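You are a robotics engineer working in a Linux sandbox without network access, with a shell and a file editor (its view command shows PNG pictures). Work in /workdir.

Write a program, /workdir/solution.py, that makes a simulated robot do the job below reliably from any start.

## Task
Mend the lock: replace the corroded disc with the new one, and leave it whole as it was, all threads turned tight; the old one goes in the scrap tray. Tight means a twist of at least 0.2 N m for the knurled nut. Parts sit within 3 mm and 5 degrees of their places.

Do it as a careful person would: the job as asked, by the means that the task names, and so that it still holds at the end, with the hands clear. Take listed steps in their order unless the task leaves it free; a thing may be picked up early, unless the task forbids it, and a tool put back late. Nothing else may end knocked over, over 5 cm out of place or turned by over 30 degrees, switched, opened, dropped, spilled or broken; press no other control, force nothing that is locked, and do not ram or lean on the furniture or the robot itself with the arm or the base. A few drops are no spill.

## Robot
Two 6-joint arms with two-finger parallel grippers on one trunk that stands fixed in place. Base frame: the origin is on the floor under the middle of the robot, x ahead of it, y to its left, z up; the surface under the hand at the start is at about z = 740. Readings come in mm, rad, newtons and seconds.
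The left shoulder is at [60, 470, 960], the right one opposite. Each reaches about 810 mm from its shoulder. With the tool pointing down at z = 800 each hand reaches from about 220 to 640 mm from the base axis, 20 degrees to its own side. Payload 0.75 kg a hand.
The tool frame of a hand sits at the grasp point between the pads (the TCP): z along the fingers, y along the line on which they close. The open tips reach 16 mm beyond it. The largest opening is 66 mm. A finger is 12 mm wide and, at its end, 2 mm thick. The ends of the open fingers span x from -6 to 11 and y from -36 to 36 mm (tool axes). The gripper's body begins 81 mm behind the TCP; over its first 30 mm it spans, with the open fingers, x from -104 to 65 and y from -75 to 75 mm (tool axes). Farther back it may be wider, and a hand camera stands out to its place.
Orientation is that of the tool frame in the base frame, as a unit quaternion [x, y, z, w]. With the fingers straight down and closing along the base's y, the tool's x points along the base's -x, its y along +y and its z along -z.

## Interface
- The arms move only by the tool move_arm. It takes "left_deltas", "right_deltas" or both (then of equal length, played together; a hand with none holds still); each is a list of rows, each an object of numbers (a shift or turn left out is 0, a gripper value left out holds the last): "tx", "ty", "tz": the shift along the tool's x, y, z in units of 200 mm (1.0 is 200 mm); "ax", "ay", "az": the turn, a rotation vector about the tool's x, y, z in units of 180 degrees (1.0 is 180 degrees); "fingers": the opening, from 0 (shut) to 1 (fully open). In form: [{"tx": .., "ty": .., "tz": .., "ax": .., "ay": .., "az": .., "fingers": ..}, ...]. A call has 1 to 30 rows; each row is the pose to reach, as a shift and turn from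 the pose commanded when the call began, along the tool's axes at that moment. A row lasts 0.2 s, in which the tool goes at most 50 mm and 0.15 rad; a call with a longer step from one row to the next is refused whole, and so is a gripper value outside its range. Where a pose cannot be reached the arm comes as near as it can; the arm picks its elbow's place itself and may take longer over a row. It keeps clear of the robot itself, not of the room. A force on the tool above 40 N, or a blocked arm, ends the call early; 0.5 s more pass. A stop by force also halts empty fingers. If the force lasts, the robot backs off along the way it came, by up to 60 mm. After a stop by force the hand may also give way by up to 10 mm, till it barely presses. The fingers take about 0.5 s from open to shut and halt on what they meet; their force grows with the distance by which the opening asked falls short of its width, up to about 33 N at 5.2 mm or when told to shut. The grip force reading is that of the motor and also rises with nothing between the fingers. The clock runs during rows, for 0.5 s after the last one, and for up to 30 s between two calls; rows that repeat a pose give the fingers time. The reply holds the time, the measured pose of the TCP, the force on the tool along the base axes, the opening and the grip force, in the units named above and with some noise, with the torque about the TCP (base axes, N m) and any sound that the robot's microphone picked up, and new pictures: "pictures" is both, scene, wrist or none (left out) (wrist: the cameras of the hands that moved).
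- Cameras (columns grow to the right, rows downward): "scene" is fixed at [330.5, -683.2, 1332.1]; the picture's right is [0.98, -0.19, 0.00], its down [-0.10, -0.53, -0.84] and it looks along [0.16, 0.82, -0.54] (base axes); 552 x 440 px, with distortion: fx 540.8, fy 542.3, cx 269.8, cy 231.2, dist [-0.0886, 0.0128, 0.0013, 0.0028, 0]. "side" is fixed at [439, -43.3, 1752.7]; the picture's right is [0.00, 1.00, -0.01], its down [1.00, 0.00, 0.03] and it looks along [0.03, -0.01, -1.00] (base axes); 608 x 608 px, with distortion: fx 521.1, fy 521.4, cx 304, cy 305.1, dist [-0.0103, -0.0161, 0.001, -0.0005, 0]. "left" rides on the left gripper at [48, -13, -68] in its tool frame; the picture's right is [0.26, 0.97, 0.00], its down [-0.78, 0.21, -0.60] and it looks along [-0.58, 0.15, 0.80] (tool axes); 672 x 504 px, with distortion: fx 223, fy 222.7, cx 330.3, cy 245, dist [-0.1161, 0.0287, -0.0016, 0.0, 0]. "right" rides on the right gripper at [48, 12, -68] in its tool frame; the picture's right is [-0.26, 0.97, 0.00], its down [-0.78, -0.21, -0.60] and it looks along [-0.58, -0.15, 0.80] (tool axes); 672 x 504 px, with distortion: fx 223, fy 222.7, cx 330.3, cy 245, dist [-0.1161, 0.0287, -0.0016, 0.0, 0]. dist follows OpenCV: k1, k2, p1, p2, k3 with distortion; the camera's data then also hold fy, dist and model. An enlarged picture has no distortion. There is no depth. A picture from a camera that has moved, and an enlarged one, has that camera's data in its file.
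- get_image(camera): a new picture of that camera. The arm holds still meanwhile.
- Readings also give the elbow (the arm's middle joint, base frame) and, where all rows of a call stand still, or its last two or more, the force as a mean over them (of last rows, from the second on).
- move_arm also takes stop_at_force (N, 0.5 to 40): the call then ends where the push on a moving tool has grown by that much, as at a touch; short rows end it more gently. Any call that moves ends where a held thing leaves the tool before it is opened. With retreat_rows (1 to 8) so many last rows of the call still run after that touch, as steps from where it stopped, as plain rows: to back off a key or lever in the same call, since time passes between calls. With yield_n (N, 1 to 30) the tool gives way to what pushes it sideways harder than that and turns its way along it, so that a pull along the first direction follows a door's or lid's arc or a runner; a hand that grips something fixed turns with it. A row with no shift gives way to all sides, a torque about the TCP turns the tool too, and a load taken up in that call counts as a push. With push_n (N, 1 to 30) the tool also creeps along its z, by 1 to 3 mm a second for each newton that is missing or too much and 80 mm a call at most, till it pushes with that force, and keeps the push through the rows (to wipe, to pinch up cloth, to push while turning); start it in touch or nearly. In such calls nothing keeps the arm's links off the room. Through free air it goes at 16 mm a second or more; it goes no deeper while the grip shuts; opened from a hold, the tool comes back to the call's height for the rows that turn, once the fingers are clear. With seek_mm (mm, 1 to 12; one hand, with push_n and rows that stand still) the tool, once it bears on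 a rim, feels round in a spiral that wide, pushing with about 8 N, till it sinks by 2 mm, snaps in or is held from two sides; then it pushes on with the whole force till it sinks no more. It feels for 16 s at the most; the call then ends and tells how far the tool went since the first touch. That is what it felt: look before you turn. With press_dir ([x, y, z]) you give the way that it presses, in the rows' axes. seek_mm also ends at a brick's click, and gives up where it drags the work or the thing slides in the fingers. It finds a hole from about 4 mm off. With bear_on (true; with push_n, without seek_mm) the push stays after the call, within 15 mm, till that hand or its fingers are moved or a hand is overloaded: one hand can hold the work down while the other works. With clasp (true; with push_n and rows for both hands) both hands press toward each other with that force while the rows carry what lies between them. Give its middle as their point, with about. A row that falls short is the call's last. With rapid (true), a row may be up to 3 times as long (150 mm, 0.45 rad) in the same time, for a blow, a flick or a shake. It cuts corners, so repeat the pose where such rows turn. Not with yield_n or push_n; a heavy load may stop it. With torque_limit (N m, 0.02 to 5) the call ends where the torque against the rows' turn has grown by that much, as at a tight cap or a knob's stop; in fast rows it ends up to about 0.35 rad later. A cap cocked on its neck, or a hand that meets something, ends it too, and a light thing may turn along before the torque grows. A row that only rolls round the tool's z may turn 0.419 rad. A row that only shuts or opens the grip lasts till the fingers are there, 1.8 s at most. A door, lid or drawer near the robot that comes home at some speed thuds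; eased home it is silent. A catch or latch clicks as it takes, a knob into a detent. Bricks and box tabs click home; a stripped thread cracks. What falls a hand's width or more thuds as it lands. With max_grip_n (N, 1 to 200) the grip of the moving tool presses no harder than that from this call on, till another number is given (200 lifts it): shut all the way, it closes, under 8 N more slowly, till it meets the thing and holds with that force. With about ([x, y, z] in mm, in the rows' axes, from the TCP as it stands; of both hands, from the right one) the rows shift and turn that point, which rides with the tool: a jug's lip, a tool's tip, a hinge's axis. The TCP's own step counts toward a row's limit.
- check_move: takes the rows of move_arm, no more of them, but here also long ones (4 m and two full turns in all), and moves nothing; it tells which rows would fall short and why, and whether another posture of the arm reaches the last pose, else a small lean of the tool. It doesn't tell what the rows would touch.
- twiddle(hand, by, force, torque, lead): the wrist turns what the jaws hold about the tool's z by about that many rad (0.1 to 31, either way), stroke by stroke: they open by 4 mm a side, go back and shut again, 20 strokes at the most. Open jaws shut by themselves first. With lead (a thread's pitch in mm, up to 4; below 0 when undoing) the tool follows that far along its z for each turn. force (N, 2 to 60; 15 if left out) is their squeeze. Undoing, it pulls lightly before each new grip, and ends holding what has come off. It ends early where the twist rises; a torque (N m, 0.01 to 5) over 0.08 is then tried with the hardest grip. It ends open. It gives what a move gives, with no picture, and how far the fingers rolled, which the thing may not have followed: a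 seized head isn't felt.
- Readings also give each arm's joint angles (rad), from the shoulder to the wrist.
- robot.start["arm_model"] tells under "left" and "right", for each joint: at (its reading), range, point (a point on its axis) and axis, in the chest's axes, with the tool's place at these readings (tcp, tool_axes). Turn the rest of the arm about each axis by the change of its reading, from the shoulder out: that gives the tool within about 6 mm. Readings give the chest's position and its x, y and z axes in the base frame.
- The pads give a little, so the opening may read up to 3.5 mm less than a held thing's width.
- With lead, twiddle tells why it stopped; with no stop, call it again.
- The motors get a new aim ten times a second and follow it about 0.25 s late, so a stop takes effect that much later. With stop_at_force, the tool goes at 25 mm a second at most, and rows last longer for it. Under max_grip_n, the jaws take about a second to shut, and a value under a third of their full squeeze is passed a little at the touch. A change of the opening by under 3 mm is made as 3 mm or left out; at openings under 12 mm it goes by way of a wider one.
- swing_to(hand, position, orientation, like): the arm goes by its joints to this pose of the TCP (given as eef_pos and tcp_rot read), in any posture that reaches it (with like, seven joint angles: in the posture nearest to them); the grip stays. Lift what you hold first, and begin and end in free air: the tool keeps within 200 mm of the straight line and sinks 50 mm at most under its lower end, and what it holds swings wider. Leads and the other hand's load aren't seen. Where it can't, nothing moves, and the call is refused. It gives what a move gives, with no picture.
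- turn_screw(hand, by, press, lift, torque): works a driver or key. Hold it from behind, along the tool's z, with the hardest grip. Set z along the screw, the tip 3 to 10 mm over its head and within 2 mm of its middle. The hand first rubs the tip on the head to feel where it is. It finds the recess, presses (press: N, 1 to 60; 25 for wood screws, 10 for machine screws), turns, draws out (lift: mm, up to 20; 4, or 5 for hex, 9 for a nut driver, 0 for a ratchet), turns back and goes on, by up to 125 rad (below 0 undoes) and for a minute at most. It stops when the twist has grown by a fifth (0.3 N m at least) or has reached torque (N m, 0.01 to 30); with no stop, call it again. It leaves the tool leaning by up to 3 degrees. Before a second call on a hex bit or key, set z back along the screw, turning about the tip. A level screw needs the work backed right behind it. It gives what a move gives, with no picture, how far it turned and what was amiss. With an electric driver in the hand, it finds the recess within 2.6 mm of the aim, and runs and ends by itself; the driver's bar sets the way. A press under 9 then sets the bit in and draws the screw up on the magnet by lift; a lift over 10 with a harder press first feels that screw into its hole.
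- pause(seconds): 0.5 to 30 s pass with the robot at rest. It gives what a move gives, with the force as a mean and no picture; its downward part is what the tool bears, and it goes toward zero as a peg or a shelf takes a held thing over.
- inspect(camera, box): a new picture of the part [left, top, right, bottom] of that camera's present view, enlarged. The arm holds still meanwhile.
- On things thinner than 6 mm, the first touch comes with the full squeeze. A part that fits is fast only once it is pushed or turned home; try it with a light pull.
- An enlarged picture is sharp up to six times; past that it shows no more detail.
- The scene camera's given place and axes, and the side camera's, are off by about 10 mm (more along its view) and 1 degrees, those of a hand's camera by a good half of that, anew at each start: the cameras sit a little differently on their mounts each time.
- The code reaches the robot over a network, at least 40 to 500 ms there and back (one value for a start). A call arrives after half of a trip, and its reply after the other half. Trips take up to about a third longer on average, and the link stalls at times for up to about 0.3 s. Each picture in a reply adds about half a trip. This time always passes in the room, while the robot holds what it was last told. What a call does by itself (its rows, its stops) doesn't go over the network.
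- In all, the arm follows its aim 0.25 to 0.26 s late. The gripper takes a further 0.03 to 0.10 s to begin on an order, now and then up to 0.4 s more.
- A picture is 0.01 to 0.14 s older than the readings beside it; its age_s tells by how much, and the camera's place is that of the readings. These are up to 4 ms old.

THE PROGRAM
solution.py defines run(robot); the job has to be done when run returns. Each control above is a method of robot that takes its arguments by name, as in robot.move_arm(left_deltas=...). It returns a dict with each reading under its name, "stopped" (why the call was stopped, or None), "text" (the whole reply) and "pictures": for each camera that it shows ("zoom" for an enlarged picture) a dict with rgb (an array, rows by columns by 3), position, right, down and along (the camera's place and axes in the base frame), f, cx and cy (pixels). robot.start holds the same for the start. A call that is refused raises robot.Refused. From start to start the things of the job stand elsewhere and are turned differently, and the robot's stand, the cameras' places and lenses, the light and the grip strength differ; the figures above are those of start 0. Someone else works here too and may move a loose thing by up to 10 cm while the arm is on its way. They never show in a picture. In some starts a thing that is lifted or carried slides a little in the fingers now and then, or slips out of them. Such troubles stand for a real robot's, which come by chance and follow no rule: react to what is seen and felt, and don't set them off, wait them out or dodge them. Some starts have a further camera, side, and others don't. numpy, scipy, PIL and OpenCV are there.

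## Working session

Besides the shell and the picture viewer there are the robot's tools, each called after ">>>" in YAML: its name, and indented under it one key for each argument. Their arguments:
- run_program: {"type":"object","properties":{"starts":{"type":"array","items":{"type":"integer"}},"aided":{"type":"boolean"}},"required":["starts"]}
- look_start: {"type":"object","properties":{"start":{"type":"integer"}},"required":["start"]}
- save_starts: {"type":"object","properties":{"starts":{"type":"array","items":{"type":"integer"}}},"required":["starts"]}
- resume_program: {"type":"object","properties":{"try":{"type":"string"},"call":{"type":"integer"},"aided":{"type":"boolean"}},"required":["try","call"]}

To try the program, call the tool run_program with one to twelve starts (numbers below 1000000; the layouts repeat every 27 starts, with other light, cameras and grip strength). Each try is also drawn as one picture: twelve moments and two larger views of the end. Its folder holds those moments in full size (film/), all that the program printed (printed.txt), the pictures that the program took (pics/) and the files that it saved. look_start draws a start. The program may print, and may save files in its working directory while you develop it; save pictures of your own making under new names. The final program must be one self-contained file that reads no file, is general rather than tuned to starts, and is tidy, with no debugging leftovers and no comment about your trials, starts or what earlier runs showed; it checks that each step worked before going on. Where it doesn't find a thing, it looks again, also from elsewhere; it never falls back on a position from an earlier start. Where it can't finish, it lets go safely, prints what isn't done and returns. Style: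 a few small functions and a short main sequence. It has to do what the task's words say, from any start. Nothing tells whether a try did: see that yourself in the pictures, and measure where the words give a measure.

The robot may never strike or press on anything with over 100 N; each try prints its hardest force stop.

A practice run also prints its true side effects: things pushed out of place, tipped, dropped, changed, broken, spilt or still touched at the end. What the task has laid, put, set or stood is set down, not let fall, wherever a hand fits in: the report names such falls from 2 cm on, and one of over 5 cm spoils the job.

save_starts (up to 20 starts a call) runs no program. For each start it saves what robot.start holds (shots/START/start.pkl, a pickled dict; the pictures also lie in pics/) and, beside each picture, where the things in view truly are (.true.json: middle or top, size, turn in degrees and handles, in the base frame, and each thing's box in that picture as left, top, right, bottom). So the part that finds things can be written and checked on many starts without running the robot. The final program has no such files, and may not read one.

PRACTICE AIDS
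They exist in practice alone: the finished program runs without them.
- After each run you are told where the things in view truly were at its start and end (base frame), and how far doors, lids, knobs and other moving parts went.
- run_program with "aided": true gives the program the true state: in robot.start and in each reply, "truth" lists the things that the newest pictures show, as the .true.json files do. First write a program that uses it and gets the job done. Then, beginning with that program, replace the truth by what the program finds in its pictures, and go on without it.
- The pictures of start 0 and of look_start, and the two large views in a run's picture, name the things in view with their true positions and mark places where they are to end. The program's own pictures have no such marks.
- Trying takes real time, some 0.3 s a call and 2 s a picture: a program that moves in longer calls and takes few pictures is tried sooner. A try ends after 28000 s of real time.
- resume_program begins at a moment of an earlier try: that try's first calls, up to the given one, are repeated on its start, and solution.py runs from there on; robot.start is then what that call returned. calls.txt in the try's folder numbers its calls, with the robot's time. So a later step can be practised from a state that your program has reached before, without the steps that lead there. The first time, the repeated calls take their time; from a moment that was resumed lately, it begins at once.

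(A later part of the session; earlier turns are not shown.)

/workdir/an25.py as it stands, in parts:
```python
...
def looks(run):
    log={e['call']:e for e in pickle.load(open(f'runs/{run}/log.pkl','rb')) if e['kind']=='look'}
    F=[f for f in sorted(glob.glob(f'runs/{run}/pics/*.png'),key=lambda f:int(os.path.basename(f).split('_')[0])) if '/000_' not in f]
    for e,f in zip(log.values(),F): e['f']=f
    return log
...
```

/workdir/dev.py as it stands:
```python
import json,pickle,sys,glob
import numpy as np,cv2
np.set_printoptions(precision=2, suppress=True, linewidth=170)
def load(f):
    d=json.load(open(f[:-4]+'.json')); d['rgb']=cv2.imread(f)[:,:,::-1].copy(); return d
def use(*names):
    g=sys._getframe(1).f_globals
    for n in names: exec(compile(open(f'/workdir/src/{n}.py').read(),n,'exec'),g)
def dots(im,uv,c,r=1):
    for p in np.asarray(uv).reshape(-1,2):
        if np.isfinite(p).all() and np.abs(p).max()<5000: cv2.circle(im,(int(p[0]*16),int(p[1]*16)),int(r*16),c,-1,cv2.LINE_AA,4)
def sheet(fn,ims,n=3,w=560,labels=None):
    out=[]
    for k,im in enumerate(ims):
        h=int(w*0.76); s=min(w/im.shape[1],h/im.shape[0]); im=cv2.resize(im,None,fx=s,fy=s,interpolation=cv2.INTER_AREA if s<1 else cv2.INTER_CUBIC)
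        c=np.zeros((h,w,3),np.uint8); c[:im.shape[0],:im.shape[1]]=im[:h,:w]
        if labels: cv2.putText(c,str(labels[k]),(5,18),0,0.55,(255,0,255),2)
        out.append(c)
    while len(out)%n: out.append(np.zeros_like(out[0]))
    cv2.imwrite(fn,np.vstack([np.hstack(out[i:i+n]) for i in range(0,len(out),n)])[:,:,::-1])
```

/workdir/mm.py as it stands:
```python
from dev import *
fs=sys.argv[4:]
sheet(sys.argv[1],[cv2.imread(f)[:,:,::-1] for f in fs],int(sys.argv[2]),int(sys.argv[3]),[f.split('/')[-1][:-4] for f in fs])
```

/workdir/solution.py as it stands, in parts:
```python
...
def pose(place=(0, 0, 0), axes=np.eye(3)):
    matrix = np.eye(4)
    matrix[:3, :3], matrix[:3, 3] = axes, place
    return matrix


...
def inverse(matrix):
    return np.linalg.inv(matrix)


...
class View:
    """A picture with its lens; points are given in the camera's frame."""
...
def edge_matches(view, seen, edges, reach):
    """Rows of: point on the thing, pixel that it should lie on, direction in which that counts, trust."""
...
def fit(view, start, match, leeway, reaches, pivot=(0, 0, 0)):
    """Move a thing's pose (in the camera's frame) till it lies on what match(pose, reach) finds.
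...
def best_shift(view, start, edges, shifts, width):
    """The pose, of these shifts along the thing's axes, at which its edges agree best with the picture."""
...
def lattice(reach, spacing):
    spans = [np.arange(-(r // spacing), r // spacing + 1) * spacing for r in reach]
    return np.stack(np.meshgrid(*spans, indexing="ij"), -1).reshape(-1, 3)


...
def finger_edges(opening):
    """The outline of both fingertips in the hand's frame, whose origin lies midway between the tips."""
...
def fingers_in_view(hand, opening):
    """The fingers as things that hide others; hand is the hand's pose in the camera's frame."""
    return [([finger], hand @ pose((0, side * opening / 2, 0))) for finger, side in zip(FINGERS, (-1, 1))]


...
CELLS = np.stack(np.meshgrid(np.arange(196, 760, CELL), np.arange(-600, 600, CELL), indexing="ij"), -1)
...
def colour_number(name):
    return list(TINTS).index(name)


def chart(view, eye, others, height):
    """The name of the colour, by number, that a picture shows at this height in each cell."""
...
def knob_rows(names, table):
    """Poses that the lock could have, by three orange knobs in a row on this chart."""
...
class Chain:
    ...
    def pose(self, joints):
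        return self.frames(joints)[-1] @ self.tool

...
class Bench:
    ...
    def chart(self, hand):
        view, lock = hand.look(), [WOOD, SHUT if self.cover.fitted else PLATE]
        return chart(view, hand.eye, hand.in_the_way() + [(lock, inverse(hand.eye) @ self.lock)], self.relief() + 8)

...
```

View /workdir/v/a.png

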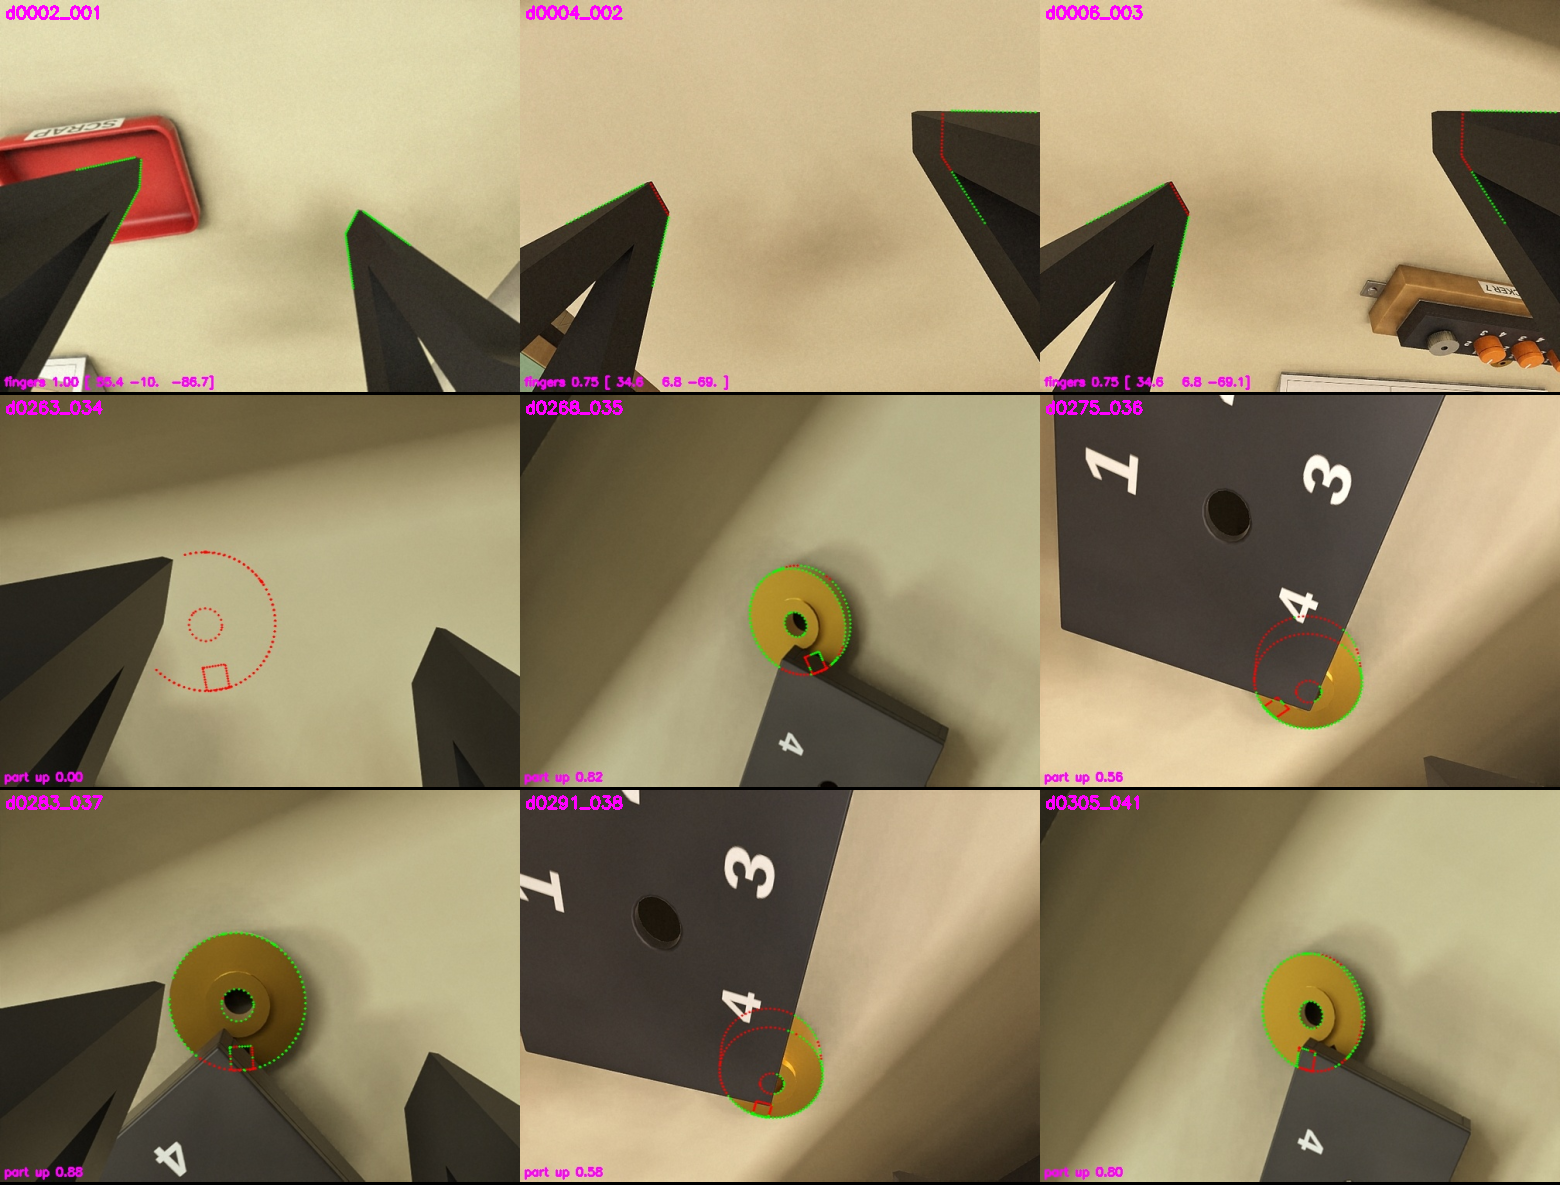

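```bash
cd /workdir && sed -n 1,8p runs/037_start319/dev.txt | cut -c1-200; sed -n 69,80p runs/037_start319/dev.txt | cut -c1-200; grep -h "^\[[0-9]*\] lock \[" runs/03[2-7]_*/dev.txt | wc -l; for d in runs/037_* runs/036_*; do echo $d $(grep -h "^\[[0-9]*\] lock \[" $d/dev.txt | cut -c1-150) $(grep -m1 "examine new disc" $d/dev.txt | sed 's/.* at / at /'); done
```

```text
[0] ===== 0 ready the hands t 0.0 real 0
[4] ===== 1 find the lock, the tray and the new disc t None real 8
[8] lock in view left 0.93
[28] candidate new disc 0.96 [248. 110.] was None
[28] candidate scrap tray 0.97 [432. 270.] was None
[28] lock [469.6  23.  742.2] 1.7972092986359167 disc [248.  110.  742.2] tray [432.  270.  742.2]
[28] ===== 2 take off knob 1 t None real 62
[28] grasp knob left 0.1 -38.0 0.1
[204] ===== 6 take off the cover t 411.9 real 566
[204] grasp cover left 1.9 -88.0 0.3
[210]   sight l 12 0.95 [-0.5  0.3 -2. ] [-0.3 -0.6  0.1]
[212]   sight l 0 0.94 [-0.2 -0.3  0.2] [ 0.1 -0.  -0.1]
[213]   examine cover up 1.0 [ 0.1 -0.1  0.1] [-0.1  0.   0. ] at [469.7  22.9 774.3] 1.8 T[467.  23. 781.] z772.0 y-90.0 t0
[215]   sight l 0 0.89 [-0.3  0.2  0.1] [ 0.  -0.1 -0.1]
[215] landed [-1.1 -0.  -0.1]
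[219]   load cover 0.91 1.0 [ 0.   0.3 -0.5] [ 0.  -0.1 -0.1] w 53.4
[219] park cover 4.6 (array([316. , -36. , 742.2]), np.float64(22.0))
[225] set down cover [-0.5 -2.1  5.3] [0.  1.5 9.2]
[228] ===== 7 find the corroded disc t 453.0 real 620
[228] grasp disc left 0.6 -66.0 0.2
43
runs/037_start309 [22] lock [469.4 24.9 739.1] -0.7529941595238249 disc [562. -78. 739.1] tray [382. 276. 739.1] at [563.8 -79.6 738.2] -111.5 T[564. -82. 746.] z740.0 y159.0 t0
runs/037_start313 [21] lock [470.9 26.5 740.4] -0.443030667404008 disc [558. 20. 740.4] tray [416. 284. 740.4] at [563. 24.7 739.8] 45.0 T[557. 17. 746.] z740.0 y-46.0 t0
runs/037_start319 [28] lock [469.6 23. 742.2] 1.7972092986359167 disc [248. 110. 742.2] tray [432. 270. 742.2] at [249.3 94. 744.9] -0.0 T[249. 56. 746.] z740.0 y-113.0 t0
runs/037_start351 [20] lock [466.3 23.7 739.1] 0.18573816575586605 disc [318. 190. 739.1] tray [556. 276. 739.1] at [322.2 194.8 738.9] -78.1 T[322. 194. 746.] z740.0 y-169.0 t0
runs/037_start352 [22] lock [467.6 72. 740.3] -0.8522364461871746 disc [274. -96. 740.3] tray [424. 372. 740.3] at [290. -80. 739.] 0.0 T[ 324. -132. 746.] z740.0 y-98.0 t0
runs/037_start356 [20] lock [463.1 19.2 738.9] 0.5960605178674354 disc [546. 12. 738.9] tray [406. 280. 738.9] at [549.7 16.6 735.2] -57.1 T[553. 17. 746.] z740.0 y-146.0 t0
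runs/037_start359
runs/037_start363 [22] lock [469.6 24.9 739.5] -0.9851288722369734 disc [562. -86. 739.5] tray [384. 274. 739.5] at [564.6 -80.4 739.3] -111.8 T[564. -82. 746.] z740.0 y159.0 t0
runs/037_start367 [21] lock [470.6 26.1 740.1] -0.7295073120356323 disc [558. 18. 740.1] tray [418. 284. 740.1] at [563.3 23.6 739.8] 44.9 T[557. 17. 746.] z740.0 y-46.0 t0
runs/037_start370 [21] lock [468.9 29.1 739.3] -0.14897460689924968 disc [ 612. -210. 739.3] tray [442. 296. 739.3] at [ 617.8 -209.3 740.7] 147.8 T[ 615. -213. 746.] z740.0 y58.0 t0
runs/037_start373 [21] lock [464.1 25.3 741.6] -0.6767650071693393 disc [250. 58. 741.6] tray [436. 274. 741.6] at [247.2 56.4 743.2] -23.1 T[249. 56. 746.] z740.0 y-113.0 t0
runs/037_start374 [23] lock [466.2 71.2 740.7] 0.39732226318350283 disc [346. 2. 740.7] tray [442. 340. 740.7] at [346.9 6.9 741.5] -53.3 T[348. 11. 746.] z740.0 y-144.0 t0
runs/036_start302 [20] lock [463.7 19.2 739.8] 0.4533040970510822 disc [546. 10. 739.8] tray [406. 278. 739.8] at [550.4 16.8 735.7] -57.5 T[553. 17. 746.] z740.0 y-146.0 t0
runs/036_start303 [22] lock [465.1 69.9 742.5] 0.23416977719054033 disc [328. -22. 742.5] tray [410. 360. 742.5] at [326.2 -25.2 741.8] -1.8 T[329. -19. 746.] z740.0 y-92.0 t0
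runs/036_start304 [22] lock [464.2 20.3 741. ] -0.691150266015102 disc [ 450. -182. 741.] tray [442. 276. 741.] at [ 452.5 -185.7 739.4] -28.9 T[ 458. -182. 746.] z740.0 y-117.0 t0
runs/036_start305 [20] lock [464.2 20.9 738.8] 1.813813144903968 disc [550. 112. 738.8] tray [374. 306. 738.8] at [556.2 113.2 736.1] -84.6 T[559. 113. 746.] z740.0 y-176.0 t0
runs/036_start306 [20] lock [466.5 23.2 741.2] -0.05555162106829285 disc [266. -30. 741.2] tray [450. 296. 741.2] at [262.3 -35.1 740.7] 169.1 T[267. -39. 746.] z740.0 y79.0 t0
runs/036_start309 [22] lock [469.7 24.7 739.3] -0.8498919865783952 disc [562. -80. 739.3] tray [382. 276. 739.3] at [563.6 -82.5 739.7] -111.8 T[564. -82. 746.] z740.0 y159.0 t0
runs/036_start311 [22] lock [465.6 22.9 741.3] -0.7595165159251728 disc [ 418. -160. 741.3] tray [538. 272. 741.3] at [ 419.1 -163.6 740.3] -130.4 T[ 422. -163. 746.] z740.0 y141.0 t0
runs/036_start313 [21] lock [470.8 26.8 740.5] -0.3804215871655432 disc [558. 20. 740.5] tray [416. 284. 740.5] at [562.3 24.6 739.2] 44.7 T[557. 17. 746.] z740.0 y-46.0 t0
runs/036_start316 [22] lock [466.9 29.1 738.3] -0.11961938749792743 disc [ 608. -210. 738.3] tray [440. 296. 738.3] at [ 616.2 -208.6 740.5] 147.5 T[ 615. -213. 746.] z740.0 y58.0 t0
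runs/036_start319 [22] lock [464.3 24.2 741.7] -0.9758161729293136 disc [246. 60. 741.7] tray [438. 274. 741.7]
runs/036_start329 [20] lock [463.5 19.5 739.2] 0.5166265088489945 disc [546. 10. 739.2] tray [406. 280. 739.2] at [557.6 16.6 746.7] -55.5 T[553. 17. 746.] z740.0 y-146.0 t0
runs/036_start340 [21] lock [470.1 26. 739.6] -0.8477819897680733 disc [560. 16. 739.6] tray [418. 284. 739.6] at [561.7 22.3 738.1] 44.5 T[557. 17. 746.] z740.0 y-46.0 t0
```

```bash
cd /workdir && ls runs/037_start319/pics | head -40; cat > an51.py <<'E'
import pickle,glob,sys,numpy as np
np.set_printoptions(precision=1,suppress=True,linewidth=200)
M={'left':[],'right':[]}
for d in sorted(glob.glob('runs/03[0-7]_*')):
    try: s=pickle.load(open(d+'/states.pkl','rb'))
    except Exception as e: continue
    if 1 not in s: continue
    for side,h in zip(M,s[1]['hands']): M[side].append(np.linalg.inv(h['mount'])[:3,3])
for k,v in M.items():
    v=np.array(v); print(k,len(v),v.mean(0),v.std(0),v.min(0),v.max(0))
E
python3 an51.py; python3 - <<'E'
import pickle,numpy as np
s=pickle.load(open('/workdir/runs/037_start359/start.pkl','rb'))
for k in ('left','right'):
    p=s['pictures'][k]; print(k,{a:b for a,b in p.items() if a!='rgb'})
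E
```

```text
000_left.json
000_left.png
000_right.json
000_right.png
000_scene.json
000_scene.png
000_side.json
000_side.png
002_zoom.json
002_zoom.png
004_zoom.json
004_zoom.png
008_left.json
008_left.png
009_zoom.json
009_zoom.png
012_left.json
012_left.png
019_right.json
019_right.png
022_right.json
022_right.png
026_right.json
026_right.png
030_right.json
030_right.png
034_right.json
034_right.png
041_zoom.json
041_zoom.png
043_zoom.json
043_zoom.png
044_zoom.json
044_zoom.png
047_zoom.json
047_zoom.png
053_zoom.json
053_zoom.png
057_left.json
057_left.png
left 47 [ 44.9 -12.7 -85.1] [4.9 3.4 6.5] [ 33.5 -22.2 -95.1] [ 56.3  -6.5 -67. ]
right 47 [ 44.1  13.  -82.8] [3.9 3.  4.9] [ 37.5   6.8 -91.7] [ 51.7  18.8 -68.9]
left {'position': array([ 348.8,  223.3, 1074.6]), 'right': array([-0.2555,  0.9667,  0.0096]), 'down': array([0.7813, 0.2006, 0.591 ]), 'along': array([ 0.5694,  0.1585, -0.8066]), 'f': 223.0, 'cx': 330.3, 'cy': 245.0, 'fy': 222.7, 'dist': array([-0.1161,  0.0287, -0.0016,  0.    ,  0.    ]), 'model': 'radial', 'age_s': 0.022}
right {'position': array([ 294.8,  -81.8, 1042. ]), 'right': array([ 0.2532,  0.9673, -0.0123]), 'down': array([ 0.7813, -0.197 ,  0.5922]), 'along': array([ 0.5705, -0.1596, -0.8056]), 'f': 223.0, 'cx': 330.3, 'cy': 245.0, 'fy': 222.7, 'dist': array([-0.1161,  0.0287, -0.0016,  0.    ,  0.    ]), 'model': 'radial', 'age_s': 0.026}
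```

```bash
cd /workdir && P=runs/037_start319; python3 mm.py v/a.png 3 560 $P/d0002_001.jpg $P/d0004_002.jpg $P/pics/008_left.png $P/pics/012_left.png $P/pics/019_right.png $P/pics/022_right.png $P/pics/026_right.png $P/pics/030_right.png $P/pics/034_right.png
```

```text
(no output)
```

View /workdir/v/a.png

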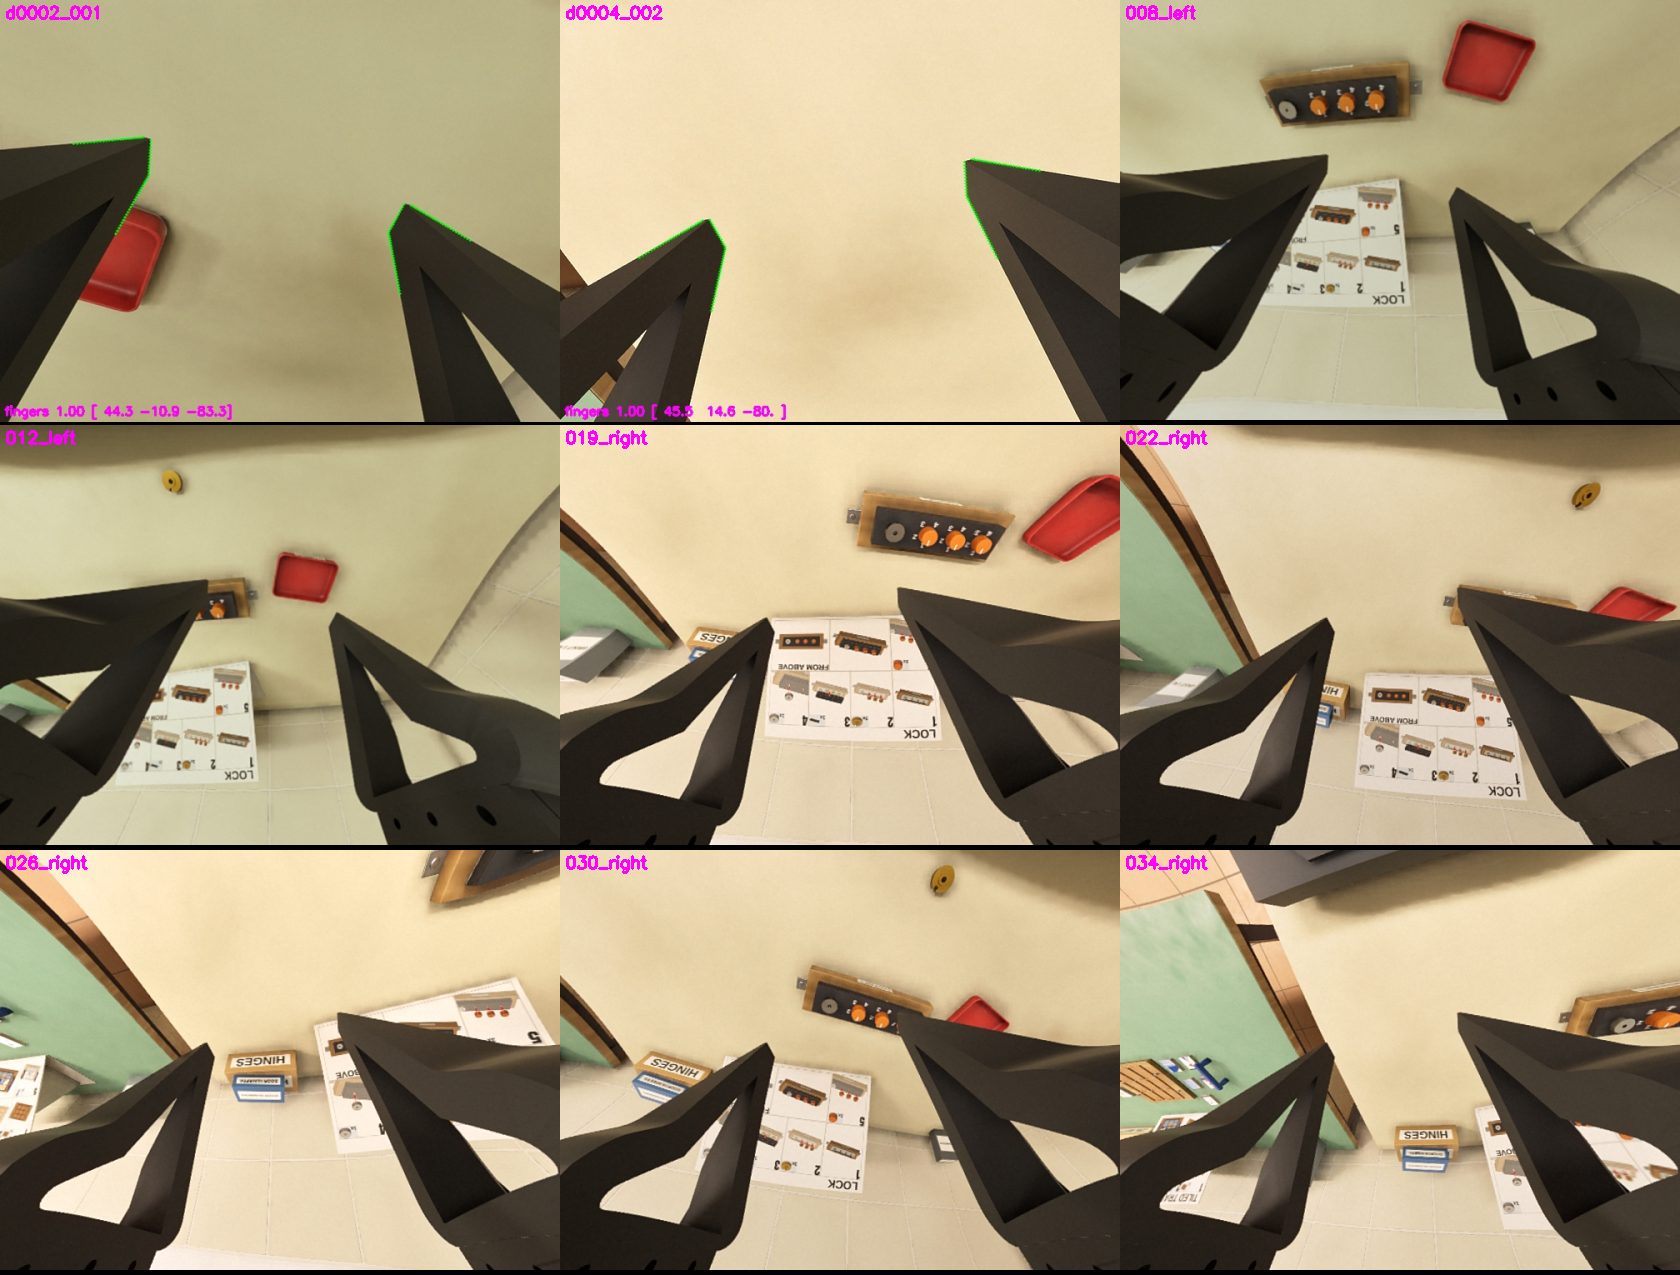

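```bash
cd /workdir && cat an46.py | head -40; cat runs/037_start319/pics/019_right.json; ls lib* *.py | head -80
```

```text
# replay sights of the put_on steps under variants; error of the held part's place against the truth
import pickle,time,sys,os,json,glob,re
from multiprocessing import Pool
src=open('solution.py').read(); import an25; os.chdir('/tmp')
VAR=eval(open('/workdir/var.txt').read())
def job(a):
    run,step,name=a; s=src
    for x,y in VAR[name]: assert x in s,x; s=s.replace(x,y)
    G={}; exec(compile(s,'solution','exec'),G); np=G['np']; G['NOTE_SIGHT']=lambda b,h,v,T,sh,m,r:shares.append(sh); shares=[]
    class R: start=pickle.load(open(f'/workdir/runs/{run}/start.pkl','rb')); last=start; Refused=KeyError
    S=pickle.load(open(f'/workdir/runs/{run}/states.pkl','rb'))
    if step not in S: return []
    G['RESUME']=(run,step); b=G['Bench'](R); G['STEP'](b,step,[('x',)]*20)
    part={9:b.new_disc,11:b.nut,12:b.knobs[0],13:b.knobs[1],14:b.knobs[2]}[step]
    os.chdir('/workdir'); L=an25.looks(run); os.chdir('/tmp'); log=pickle.load(open(f'/workdir/runs/{run}/log.pkl','rb')); out=[]; cur=-1; done=set()
    cov=[t for e in log for t in (e['truth'] or []) if t['name']=='lock cover' and 'centre' in t and abs(t['centre'][2]-781)<1.5]
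    true=np.mean([t['centre'] for t in cov],0)+(0,part.offset[1],0)
    for l in open(f'/workdir/runs/{run}/dev.txt'):
        if '=====' in l: cur=int(l.split()[2])
        if cur!=step: continue
        if 'TROUBLE' in l or 'CHECK' in l: break
        c=int(l[1:l.find(']')])
        if '  sight' in l and c not in done and L[c]['part']:
            done.add(c); e=L[c]; h=b.hands[e['side']=='right']; h.read,h.mount,h.opening,h.load,h.part=e['read'],e['mount'],e['opening'],e['load'],part
            h.look=lambda *a:G['View'](an25.load('/workdir/'+e['f']))
            try:
                if not(name.endswith('nolow') and G['gap'](b.seat(part),h.now@h.load)[2]<18): b.sight(h,part,l.split()[3]=='12')
            except G['Trouble']: pass
        if 'off seat' in l:
            ld=next(x['load'] for x in log if x['call']>c); off=G['gap'](b.seat(part),h.truly(L[c]['read'])@ld)
            t=re.search(r'T\[([^\]]*)\] z([\d.]+) y\S+ t(\S+)',l)
            if t: T=np.array(t.group(1).split(),float); out.append((*(off[:2]-(T-true)[:2]),off[2]-(T[2]-740-part.offset[2]-{9:6,11:7}.get(step,8.5)),T[2]-740-part.offset[2]-7,shares[-1],np.degrees(np.linalg.norm(off[3:5]))-float(t.group(3)),int(run[-3:])))
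    return out
if __name__=='__main__':
    import numpy as np; np.set_printoptions(precision=2,suppress=True,linewidth=200)
    runs=[os.path.basename(r) for n in sys.argv[1].split(',') for r in sorted(glob.glob(f'/workdir/runs/{n}_*'))]
    for steps in eval(sys.argv[2]):
        for name in VAR:
            with Pool(2) as p: A=np.array(sum(p.map(job,[(r,s,name) for r in runs for s in steps]),[]))
            for lab,m in (('high',A[:,3]>18),('low',A[:,3]<=18)):
{"position": [370.2, -135.0, 1102.7], "right": [-0.0451, 0.9978, 0.0496], "down": [0.6749, -0.0062, 0.738], "along": [0.7366, 0.0668, -0.673], "f": 223.0, "cx": 330.3, "cy": 245.0, "fy": 222.7, "dist": [-0.1161, 0.0287, -0.0016, 0.0, 0], "model": "radial", "age_s": 0.038}an1.py
an10.py
an11.py
an12.py
an13.py
an14.py
an15.py
an16.py
an17.py
an18.py
an19.py
an2.py
an20.py
an21.py
an22.py
an23.py
an24.py
an25.py
an26.py
an27.py
an28.py
an29.py
an3.py
an30.py
an31.py
an32.py
an33.py
an34.py
an35.py
an36.py
an37.py
an38.py
an39.py
an4.py
an40.py
an41.py
an42.py
an43.py
an44.py
an45.py
an46.py
an47.py
an48.py
an49.py
an5.py
an50.py
an51.py
an6.py
an7.py
an8.py
an9.py
dev.py
ds.py
ed.py
kin.py
list2.py
list_starts.py
mm.py
mont.py
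plot.py
solution.py
tr.pyls: cannot access 'lib*': No such file or directory
```

```bash
cd /workdir && cat an25.py | head -30; cat > an52.py <<'E'
# replay knob_rows on the survey pictures of all runs
import pickle,sys,os,glob,numpy as np,cv2
src=open('solution.py').read(); import an25; os.chdir('/tmp')
G={}; exec(compile(src,'solution','exec'),G); globals().update({k:v for k,v in G.items() if not k.startswith('__')}); os.chdir('/workdir')
def survey_looks(run):
    L=an25.looks(run); S=pickle.load(open(f'runs/{run}/states.pkl','rb'))
    return [(c,e) for c,e in sorted(L.items()) if S[1]['calls']<c<=S[2]['calls'] and 'zoom' not in e['f']],S
if __name__=='__main__':
    run=sys.argv[1]; looks,S=survey_looks(run); ims=[]
    for c,e in looks:
        v=View(an25.load(e['f'])); eye=e['now']@inverse(e['mount']); names=chart(v,eye,fingers_in_view(e['mount'],e['opening']),800.)
        orange=np.isin(names,[colour_number('orange'),colour_number('brass')]).astype(np.uint8)
        _,_,st,mid=cv2.connectedComponentsWithStats(orange)
        print(c,e['side'],len(list(knob_rows(names,740.))),[(int(a*4),(m[::-1]*2+CELLS[0,0]).round()) for a,m in zip(st[1:,4],mid[1:]) if a*4>100])
        pal=np.array([(230,230,200),(150,150,120),(255,255,255),(130,80,30),(255,130,0),(0,180,100),(220,200,0),(220,0,0),(128,128,128),(0,0,0),(0,0,120)],np.uint8)
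        ims.append(pal[names][:,::-1])
    cv2.imwrite('v/a.png',cv2.resize(np.vstack(ims[:4]),None,fx=1.3,fy=1.3,interpolation=0)[:,:,::-1])
E
python3 an52.py 037_start319
```

```text
from dev import *
import os
use('geo','edges','marks','parts','chart','chain','hand','bench')
def looks(run):
    log={e['call']:e for e in pickle.load(open(f'runs/{run}/log.pkl','rb')) if e['kind']=='look'}
    F=[f for f in sorted(glob.glob(f'runs/{run}/pics/*.png'),key=lambda f:int(os.path.basename(f).split('_')[0])) if '/000_' not in f]
    for e,f in zip(log.values(),F): e['f']=f
    return log
PAL=np.array([(230,230,200),(150,150,130),(255,255,255),(140,90,40),(255,140,0),(200,200,0),(0,160,0),(200,0,0),(120,120,160),(20,20,20),(0,0,90)],np.uint8)
def charted(e,z=748):
    v=View(load(e['f'])); return v,chart(v,e['now']@inverse(e['mount']),fingers_in_view(e['mount'],e['opening']),z)
if __name__=='__main__':
    ims=[];lab=[]
    for a in sys.argv[1:]:
        r,c=a.split(':'); e=looks(r if '_' in r else '028_start'+r)[int(c)]; v,n=charted(e); ims+=[v.rgb,PAL[n][::-1,::-1][:,100:500]]; lab+=[a,'']
    sheet('v/a.png',ims,4,480,lab)
7 left 2 [(304, array([414.,  95.])), (304, array([419., -36.])), (640, array([463.,  42.])), (604, array([462.,  89.])), (684, array([465.,  -5.])), (164, array([697.,  46.])), (172, array([699.,  66.])), (188, array([701.,  85.])), (348, array([731., -84.]))]
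11 left 0 [(572, array([251.,  66.])), (576, array([424., 239.])), (796, array([463.,  91.])), (156, array([698.,  53.])), (216, array([703.,  90.])), (124, array([706.,  70.])), (320, array([732., -49.]))]
16 right 0 [(408, array([418., -44.])), (196, array([420., 102.])), (204, array([471., 357.])), (860, array([467.,  35.])), (976, array([469.,  87.])), (1076, array([472., 139.])), (1740, array([ 742., -463.])), (220, array([722.,  72.]))]
19 right 0 [(1544, array([ 275., -538.])), (712, array([253.,  65.])), (288, array([738.,  74.])), (232, array([ 747., -335.])), (116, array([753., 102.]))]
22 right 0 [(1640, array([ 394., -573.]))]
25 right 0 [(572, array([246.,  71.])), (796, array([460.,  28.])), (848, array([462.,  76.])), (4116, array([ 731., -412.])), (200, array([704.,  64.])), (216, array([710.,  87.])), (180, array([717., 109.])), (152, array([750., -51.]))]
28 right 0 [(888, array([ 274., -593.])), (1500, array([521.,  76.]))]
```

View /workdir/v/a.png

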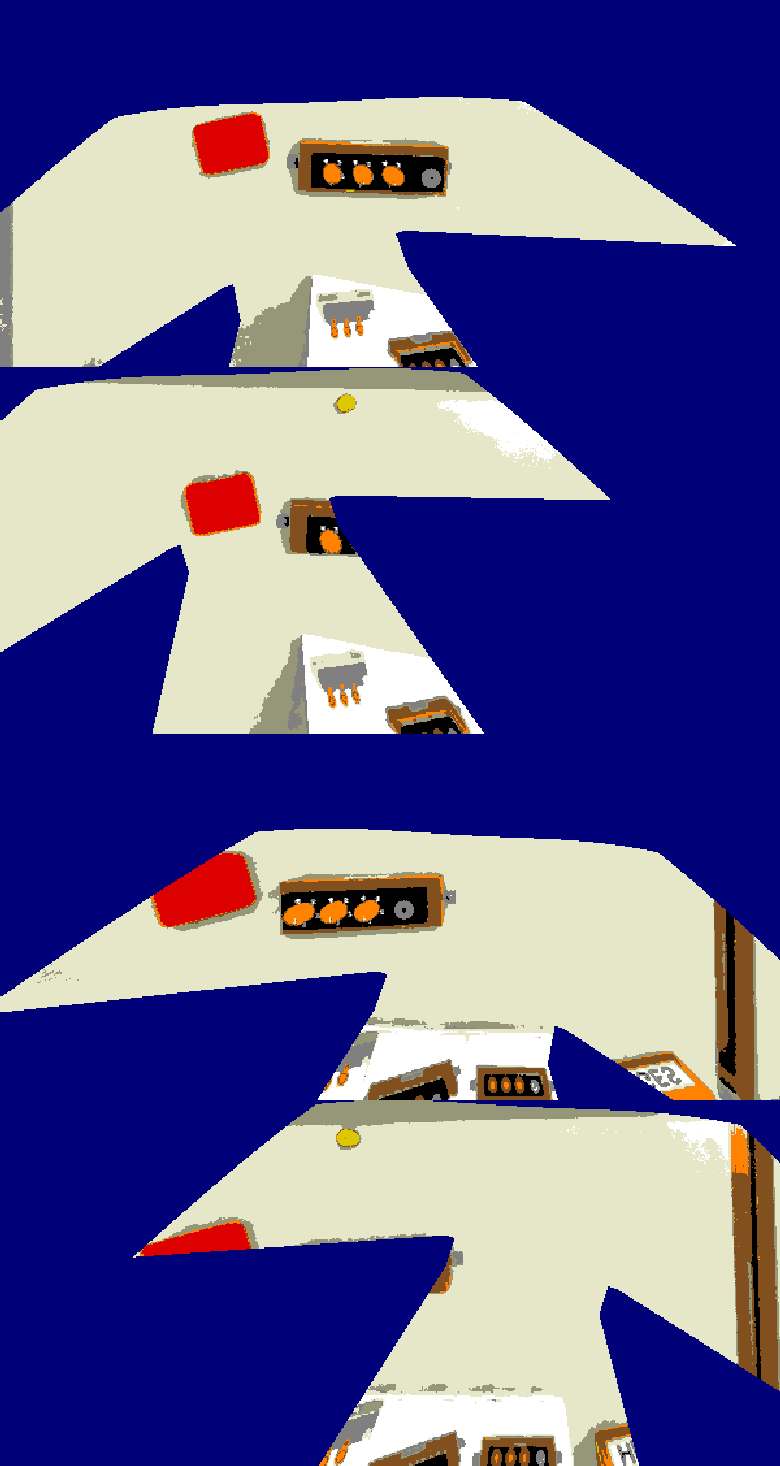

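```bash
cd /workdir && cat > an53.py <<'E'
# stress test of the finger fit
import pickle,sys,os,glob,numpy as np,cv2,time
from multiprocessing import Pool
src=open('solution.py').read(); import an25; os.chdir('/tmp')
G={}; exec(compile(src,'solution','exec'),G); globals().update({k:v for k,v in G.items() if not k.startswith('__')}); os.chdir('/workdir')
def ff(view,mount,edges,width,sp,reaches):
    start,_=best_shift(view,mount,edges,lattice((18,15,21),sp),width)
    return fit(view,start,lambda seen,reach:edge_matches(view,seen,edges,reach),[10]*3+[0.005]*3,reaches)
VAR={'old':(4,1.5,(8,5,3,2)),'w8':(8,1.5,(12,8,5,3,2)),'w12':(12,1.5,(12,8,5,3,2))}
def job(run):
    L=an25.looks(run); out=[]; rng=np.random.default_rng(1)
    for c in (2,4):
        e=L[c]; v=View(an25.load(e['f'])); edges=finger_edges(e['opening'])
        for k in range(4):
            m=e['mount']@pose(rng.uniform(-1,1,3)*(k>0))
            out.append([ff(v,m,edges,*a)[1] for a in VAR.values()])
    return run,np.array(out)
if __name__=='__main__':
    runs=[os.path.basename(r) for r in sorted(glob.glob('runs/03[0-7]_*')) if os.path.exists(r+'/log.pkl') and '034' not in r and '035' not in r]
    with Pool(2) as p: R=p.map(job,runs)
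    A=np.vstack([a for _,a in R]); print(len(A),dict(zip(VAR,(A<0.9).sum(0))))
    for r,a in R:
        if a.min()<0.9: print(r,(a.T*100).round().astype(int).tolist())
E
time python3 an53.py
```

```text
448 {'old': np.int64(2), 'w8': np.int64(1), 'w12': np.int64(5)}
033_start251 [[100, 100, 100, 100, 100, 100, 100, 100], [100, 100, 100, 100, 100, 100, 100, 100], [50, 50, 49, 49, 100, 100, 100, 100]]
037_start352 [[94, 94, 94, 77, 100, 100, 100, 100], [94, 94, 75, 94, 100, 100, 100, 100], [94, 94, 94, 77, 100, 100, 100, 100]]
037_start359 [[100, 100, 100, 100, 75, 100, 100, 100], [100, 100, 100, 100, 100, 100, 100, 100], [100, 100, 100, 100, 100, 100, 100, 100]]
real	4m35.580s
user	8m29.289s
sys	0m29.519s
```

```bash
cd /workdir && cat > an54.py <<'E'
import pickle,glob,os,re,numpy as np
np.set_printoptions(precision=0,suppress=True,linewidth=200)
for r in sorted(glob.glob('runs/0[23][0-9]_*')):
    if not os.path.exists(r+'/states.pkl') or r[5:8]<'028': continue
    log=pickle.load(open(r+'/log.pkl','rb')); S=pickle.load(open(r+'/states.pkl','rb')); st=pickle.load(open(r+'/start.pkl','rb'))
    step=lambda c:max([k for k in S if S[k]['calls']<=c],default=-1)
    first={}
    for c,tr in [(0,st.get('truth'))]+[(e['call'],e['truth']) for e in log]:
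        for t in tr or []:
            if 'centre' not in t or t['name'] not in ('disc','scrap tray') or t['centre'][2]>752: continue
            if t['name']=='disc' and step(c)>9: continue
            p=np.array(t['centre'][:2]); k=t['name']
            if k in first and np.linalg.norm(first[k][1]-p)>12: print(r,k,'seen last',first[k][0],'step',step(first[k][0]),first[k][1],'->',c,'step',step(c),p)
            first[k]=(c,p)
E
python3 an54.py; grep -h "TAKEN" runs/03[0-7]*/dev.txt | wc -l; grep -c "candidate" runs/03[2-7]*/dev.txt | awk -F: '$2>3'
```

```text
runs/028_start208 disc seen last 250 step 9 [ 615. -213.] -> 251 step 9 [ 629. -204.]
runs/028_start208 disc seen last 253 step 9 [ 630. -203.] -> 254 step 9 [ 641. -210.]
runs/028_start208 disc seen last 254 step 9 [ 641. -210.] -> 255 step 9 [ 649. -222.]
runs/028_start208 disc seen last 266 step 9 [ 664. -221.] -> 267 step 9 [ 673. -233.]
runs/028_start208 disc seen last 277 step 9 [ 677. -236.] -> 284 step 9 [282. -11.]
runs/028_start209 disc seen last 246 step 9 [ 544. -136.] -> 254 step 9 [294.  -6.]
runs/028_start210 disc seen last 260 step 9 [ 518. -166.] -> 269 step 9 [284. -42.]
runs/028_start213 disc seen last 253 step 9 [ 549. -297.] -> 260 step 9 [285.  50.]
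runs/028_start214 disc seen last 252 step 9 [ 435. -166.] -> 259 step 9 [285. -87.]
runs/028_start217 disc seen last 250 step 9 [ 278. -108.] -> 258 step 9 [265. -29.]
runs/028_start217 disc seen last 327 step 9 [258. -27.] -> 335 step 9 [357. 106.]
runs/028_start217 disc seen last 346 step 9 [358. 109.] -> 347 step 9 [341. 191.]
runs/028_start217 disc seen last 412 step 9 [341. 191.] -> 413 step 9 [325. 196.]
runs/028_start217 disc seen last 413 step 9 [325. 196.] -> 414 step 9 [310. 201.]
runs/028_start217 disc seen last 425 step 9 [300. 200.] -> 426 step 9 [317. 197.]
runs/028_start219 disc seen last 282 step 9 [ 401. -228.] -> 289 step 9 [273.  57.]
runs/030_start220 disc seen last 259 step 9 [ 294. -138.] -> 267 step 9 [279. -62.]
runs/030_start223 disc seen last 262 step 9 [ 457. -181.] -> 269 step 9 [377.  25.]
runs/030_start223 disc seen last 281 step 9 [378.  24.] -> 282 step 9 [390. -38.]
runs/030_start223 disc seen last 299 step 9 [390. -37.] -> 306 step 9 [378.  37.]
runs/030_start224 disc seen last 262 step 9 [559. 112.] -> 272 step 9 [383. 177.]
runs/030_start225 disc seen last 263 step 9 [267. -39.] -> 271 step 9 [344. -15.]
runs/030_start226 disc seen last 265 step 9 [295.  93.] -> 273 step 9 [313. 288.]
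runs/030_start227 disc seen last 258 step 9 [ 420. -192.] -> 266 step 9 [374.  13.]
runs/030_start228 disc seen last 261 step 9 [563. -81.] -> 269 step 9 [291.  82.]
runs/030_start229 disc seen last 267 step 9 [ 289. -123.] -> 274 step 9 [376. -17.]
runs/030_start230 disc seen last 267 step 9 [ 422. -165.] -> 274 step 9 [376.  22.]
runs/030_start231 disc seen last 345 step 9 [ 545. -141.] -> 352 step 9 [372.   4.]
runs/033_start248 disc seen last 287 step 9 [555.  15.] -> 297 step 9 [613. 295.]
runs/033_start249 disc seen last 281 step 9 [329. -19.] -> 282 step 9 [332.  34.]
runs/033_start250 disc seen last 260 step 9 [ 458. -181.] -> 267 step 9 [380.  35.]
runs/033_start251 disc seen last 264 step 9 [559. 112.] -> 273 step 9 [500. 313.]
runs/033_start252 disc seen last 263 step 9 [266. -37.] -> 270 step 9 [340.  -1.]
runs/033_start253 disc seen last 291 step 9 [296.  94.] -> 299 step 9 [316. 283.]
runs/033_start255 disc seen last 261 step 9 [564. -82.] -> 269 step 9 [290.  92.]
runs/033_start256 disc seen last 268 step 9 [ 289. -123.] -> 275 step 9 [ 447. -199.]
runs/033_start256 disc seen last 421 step 9 [ 445. -198.] -> 423 step 9 [ 436. -233.]
runs/033_start256 disc seen last 438 step 9 [ 437. -235.] -> 484 step 9 [261. -62.]
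runs/033_start256 disc seen last 504 step 9 [262. -59.] -> 511 step 9 [387.  40.]
runs/033_start257 disc seen last 263 step 9 [ 422. -163.] -> 270 step 9 [281. -83.]
runs/033_start262 disc seen last 279 step 9 [ 614. -214.] -> 287 step 9 [389.  52.]
runs/033_start265 disc seen last 266 step 9 [249.  57.] -> 273 step 9 [330. 302.]
runs/036_start302 disc seen last 282 step 9 [553.  17.] -> 283 step 9 [568.  73.]
runs/036_start302 disc seen last 284 step 9 [569.  78.] -> 285 step 9 [578. 111.]
runs/036_start302 disc seen last 297 step 9 [578. 111.] -> 306 step 9 [500. 386.]
runs/036_start304 disc seen last 266 step 9 [ 459. -181.] -> 273 step 9 [381.  39.]
runs/036_start305 disc seen last 270 step 9 [559. 114.] -> 279 step 9 [346.  23.]
runs/036_start306 disc seen last 260 step 9 [267. -40.] -> 268 step 9 [344. -14.]
runs/036_start309 disc seen last 267 step 9 [564. -82.] -> 274 step 9 [291.  82.]
runs/036_start311 disc seen last 265 step 9 [ 421. -162.] -> 273 step 9 [280. -97.]
runs/036_start313 disc seen last 266 step 9 [559.  18.] -> 273 step 9 [305. 298.]
runs/036_start316 disc seen last 273 step 9 [ 615. -212.] -> 283 step 9 [255. -29.]
runs/036_start316 disc seen last 300 step 9 [256. -25.] -> 309 step 9 [279. -80.]
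runs/036_start329 disc seen last 262 step 9 [553.  16.] -> 272 step 9 [528. 359.]
runs/036_start340 disc seen last 315 step 9 [559.  19.] -> 322 step 9 [302. 288.]
runs/037_start309 disc seen last 265 step 9 [564. -81.] -> 273 step 9 [291.  90.]
runs/037_start313 disc seen last 261 step 9 [559.  18.] -> 269 step 9 [546. 218.]
runs/037_start352 disc seen last 279 step 9 [ 277. -110.] -> 280 step 9 [ 324. -132.]
runs/037_start352 disc seen last 295 step 9 [ 325. -132.] -> 303 step 9 [390.  33.]
runs/037_start356 disc seen last 485 step 9 [554.  14.] -> 495 step 9 [613. 308.]
runs/037_start363 disc seen last 261 step 9 [564. -82.] -> 262 step 9 [ 617. -119.]
runs/037_start363 disc seen last 262 step 9 [ 617. -119.] -> 263 step 9 [ 642. -137.]
runs/037_start363 disc seen last 277 step 9 [ 642. -136.] -> 284 step 9 [300.  69.]
runs/037_start367 disc seen last 263 step 9 [558.  17.] -> 270 step 9 [305. 297.]
runs/037_start370 disc seen last 264 step 9 [ 615. -213.] -> 272 step 9 [375.  38.]
runs/037_start373 disc seen last 285 step 9 [250.  58.] -> 287 step 9 [279.  55.]
runs/037_start373 disc seen last 303 step 9 [278.  55.] -> 314 step 9 [330. 302.]
2
runs/032_start234/dev.txt:73
runs/032_start236/dev.txt:224
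runs/032_start237/dev.txt:78
runs/032_start238/dev.txt:88
runs/032_start239/dev.txt:136
runs/032_start240/dev.txt:26
runs/032_start241/dev.txt:243
runs/033_start248/dev.txt:16
runs/033_start249/dev.txt:5
runs/033_start250/dev.txt:4
runs/033_start251/dev.txt:5
runs/033_start252/dev.txt:16
runs/033_start253/dev.txt:5
runs/033_start255/dev.txt:4
runs/033_start256/dev.txt:14
runs/033_start257/dev.txt:4
runs/033_start259/dev.txt:4
runs/033_start262/dev.txt:6
runs/033_start265/dev.txt:4
runs/036_start302/dev.txt:5
runs/036_start303/dev.txt:4
runs/036_start304/dev.txt:4
runs/036_start305/dev.txt:4
runs/036_start306/dev.txt:4
runs/036_start309/dev.txt:6
runs/036_start311/dev.txt:4
runs/036_start313/dev.txt:5
runs/036_start316/dev.txt:5
runs/036_start329/dev.txt:5
runs/036_start340/dev.txt:6
runs/037_start309/dev.txt:4
runs/037_start313/dev.txt:5
runs/037_start319/dev.txt:11
runs/037_start351/dev.txt:4
runs/037_start352/dev.txt:5
runs/037_start356/dev.txt:58
runs/037_start363/dev.txt:6
runs/037_start367/dev.txt:5
runs/037_start370/dev.txt:4
runs/037_start373/dev.txt:7
runs/037_start374/dev.txt:5
```

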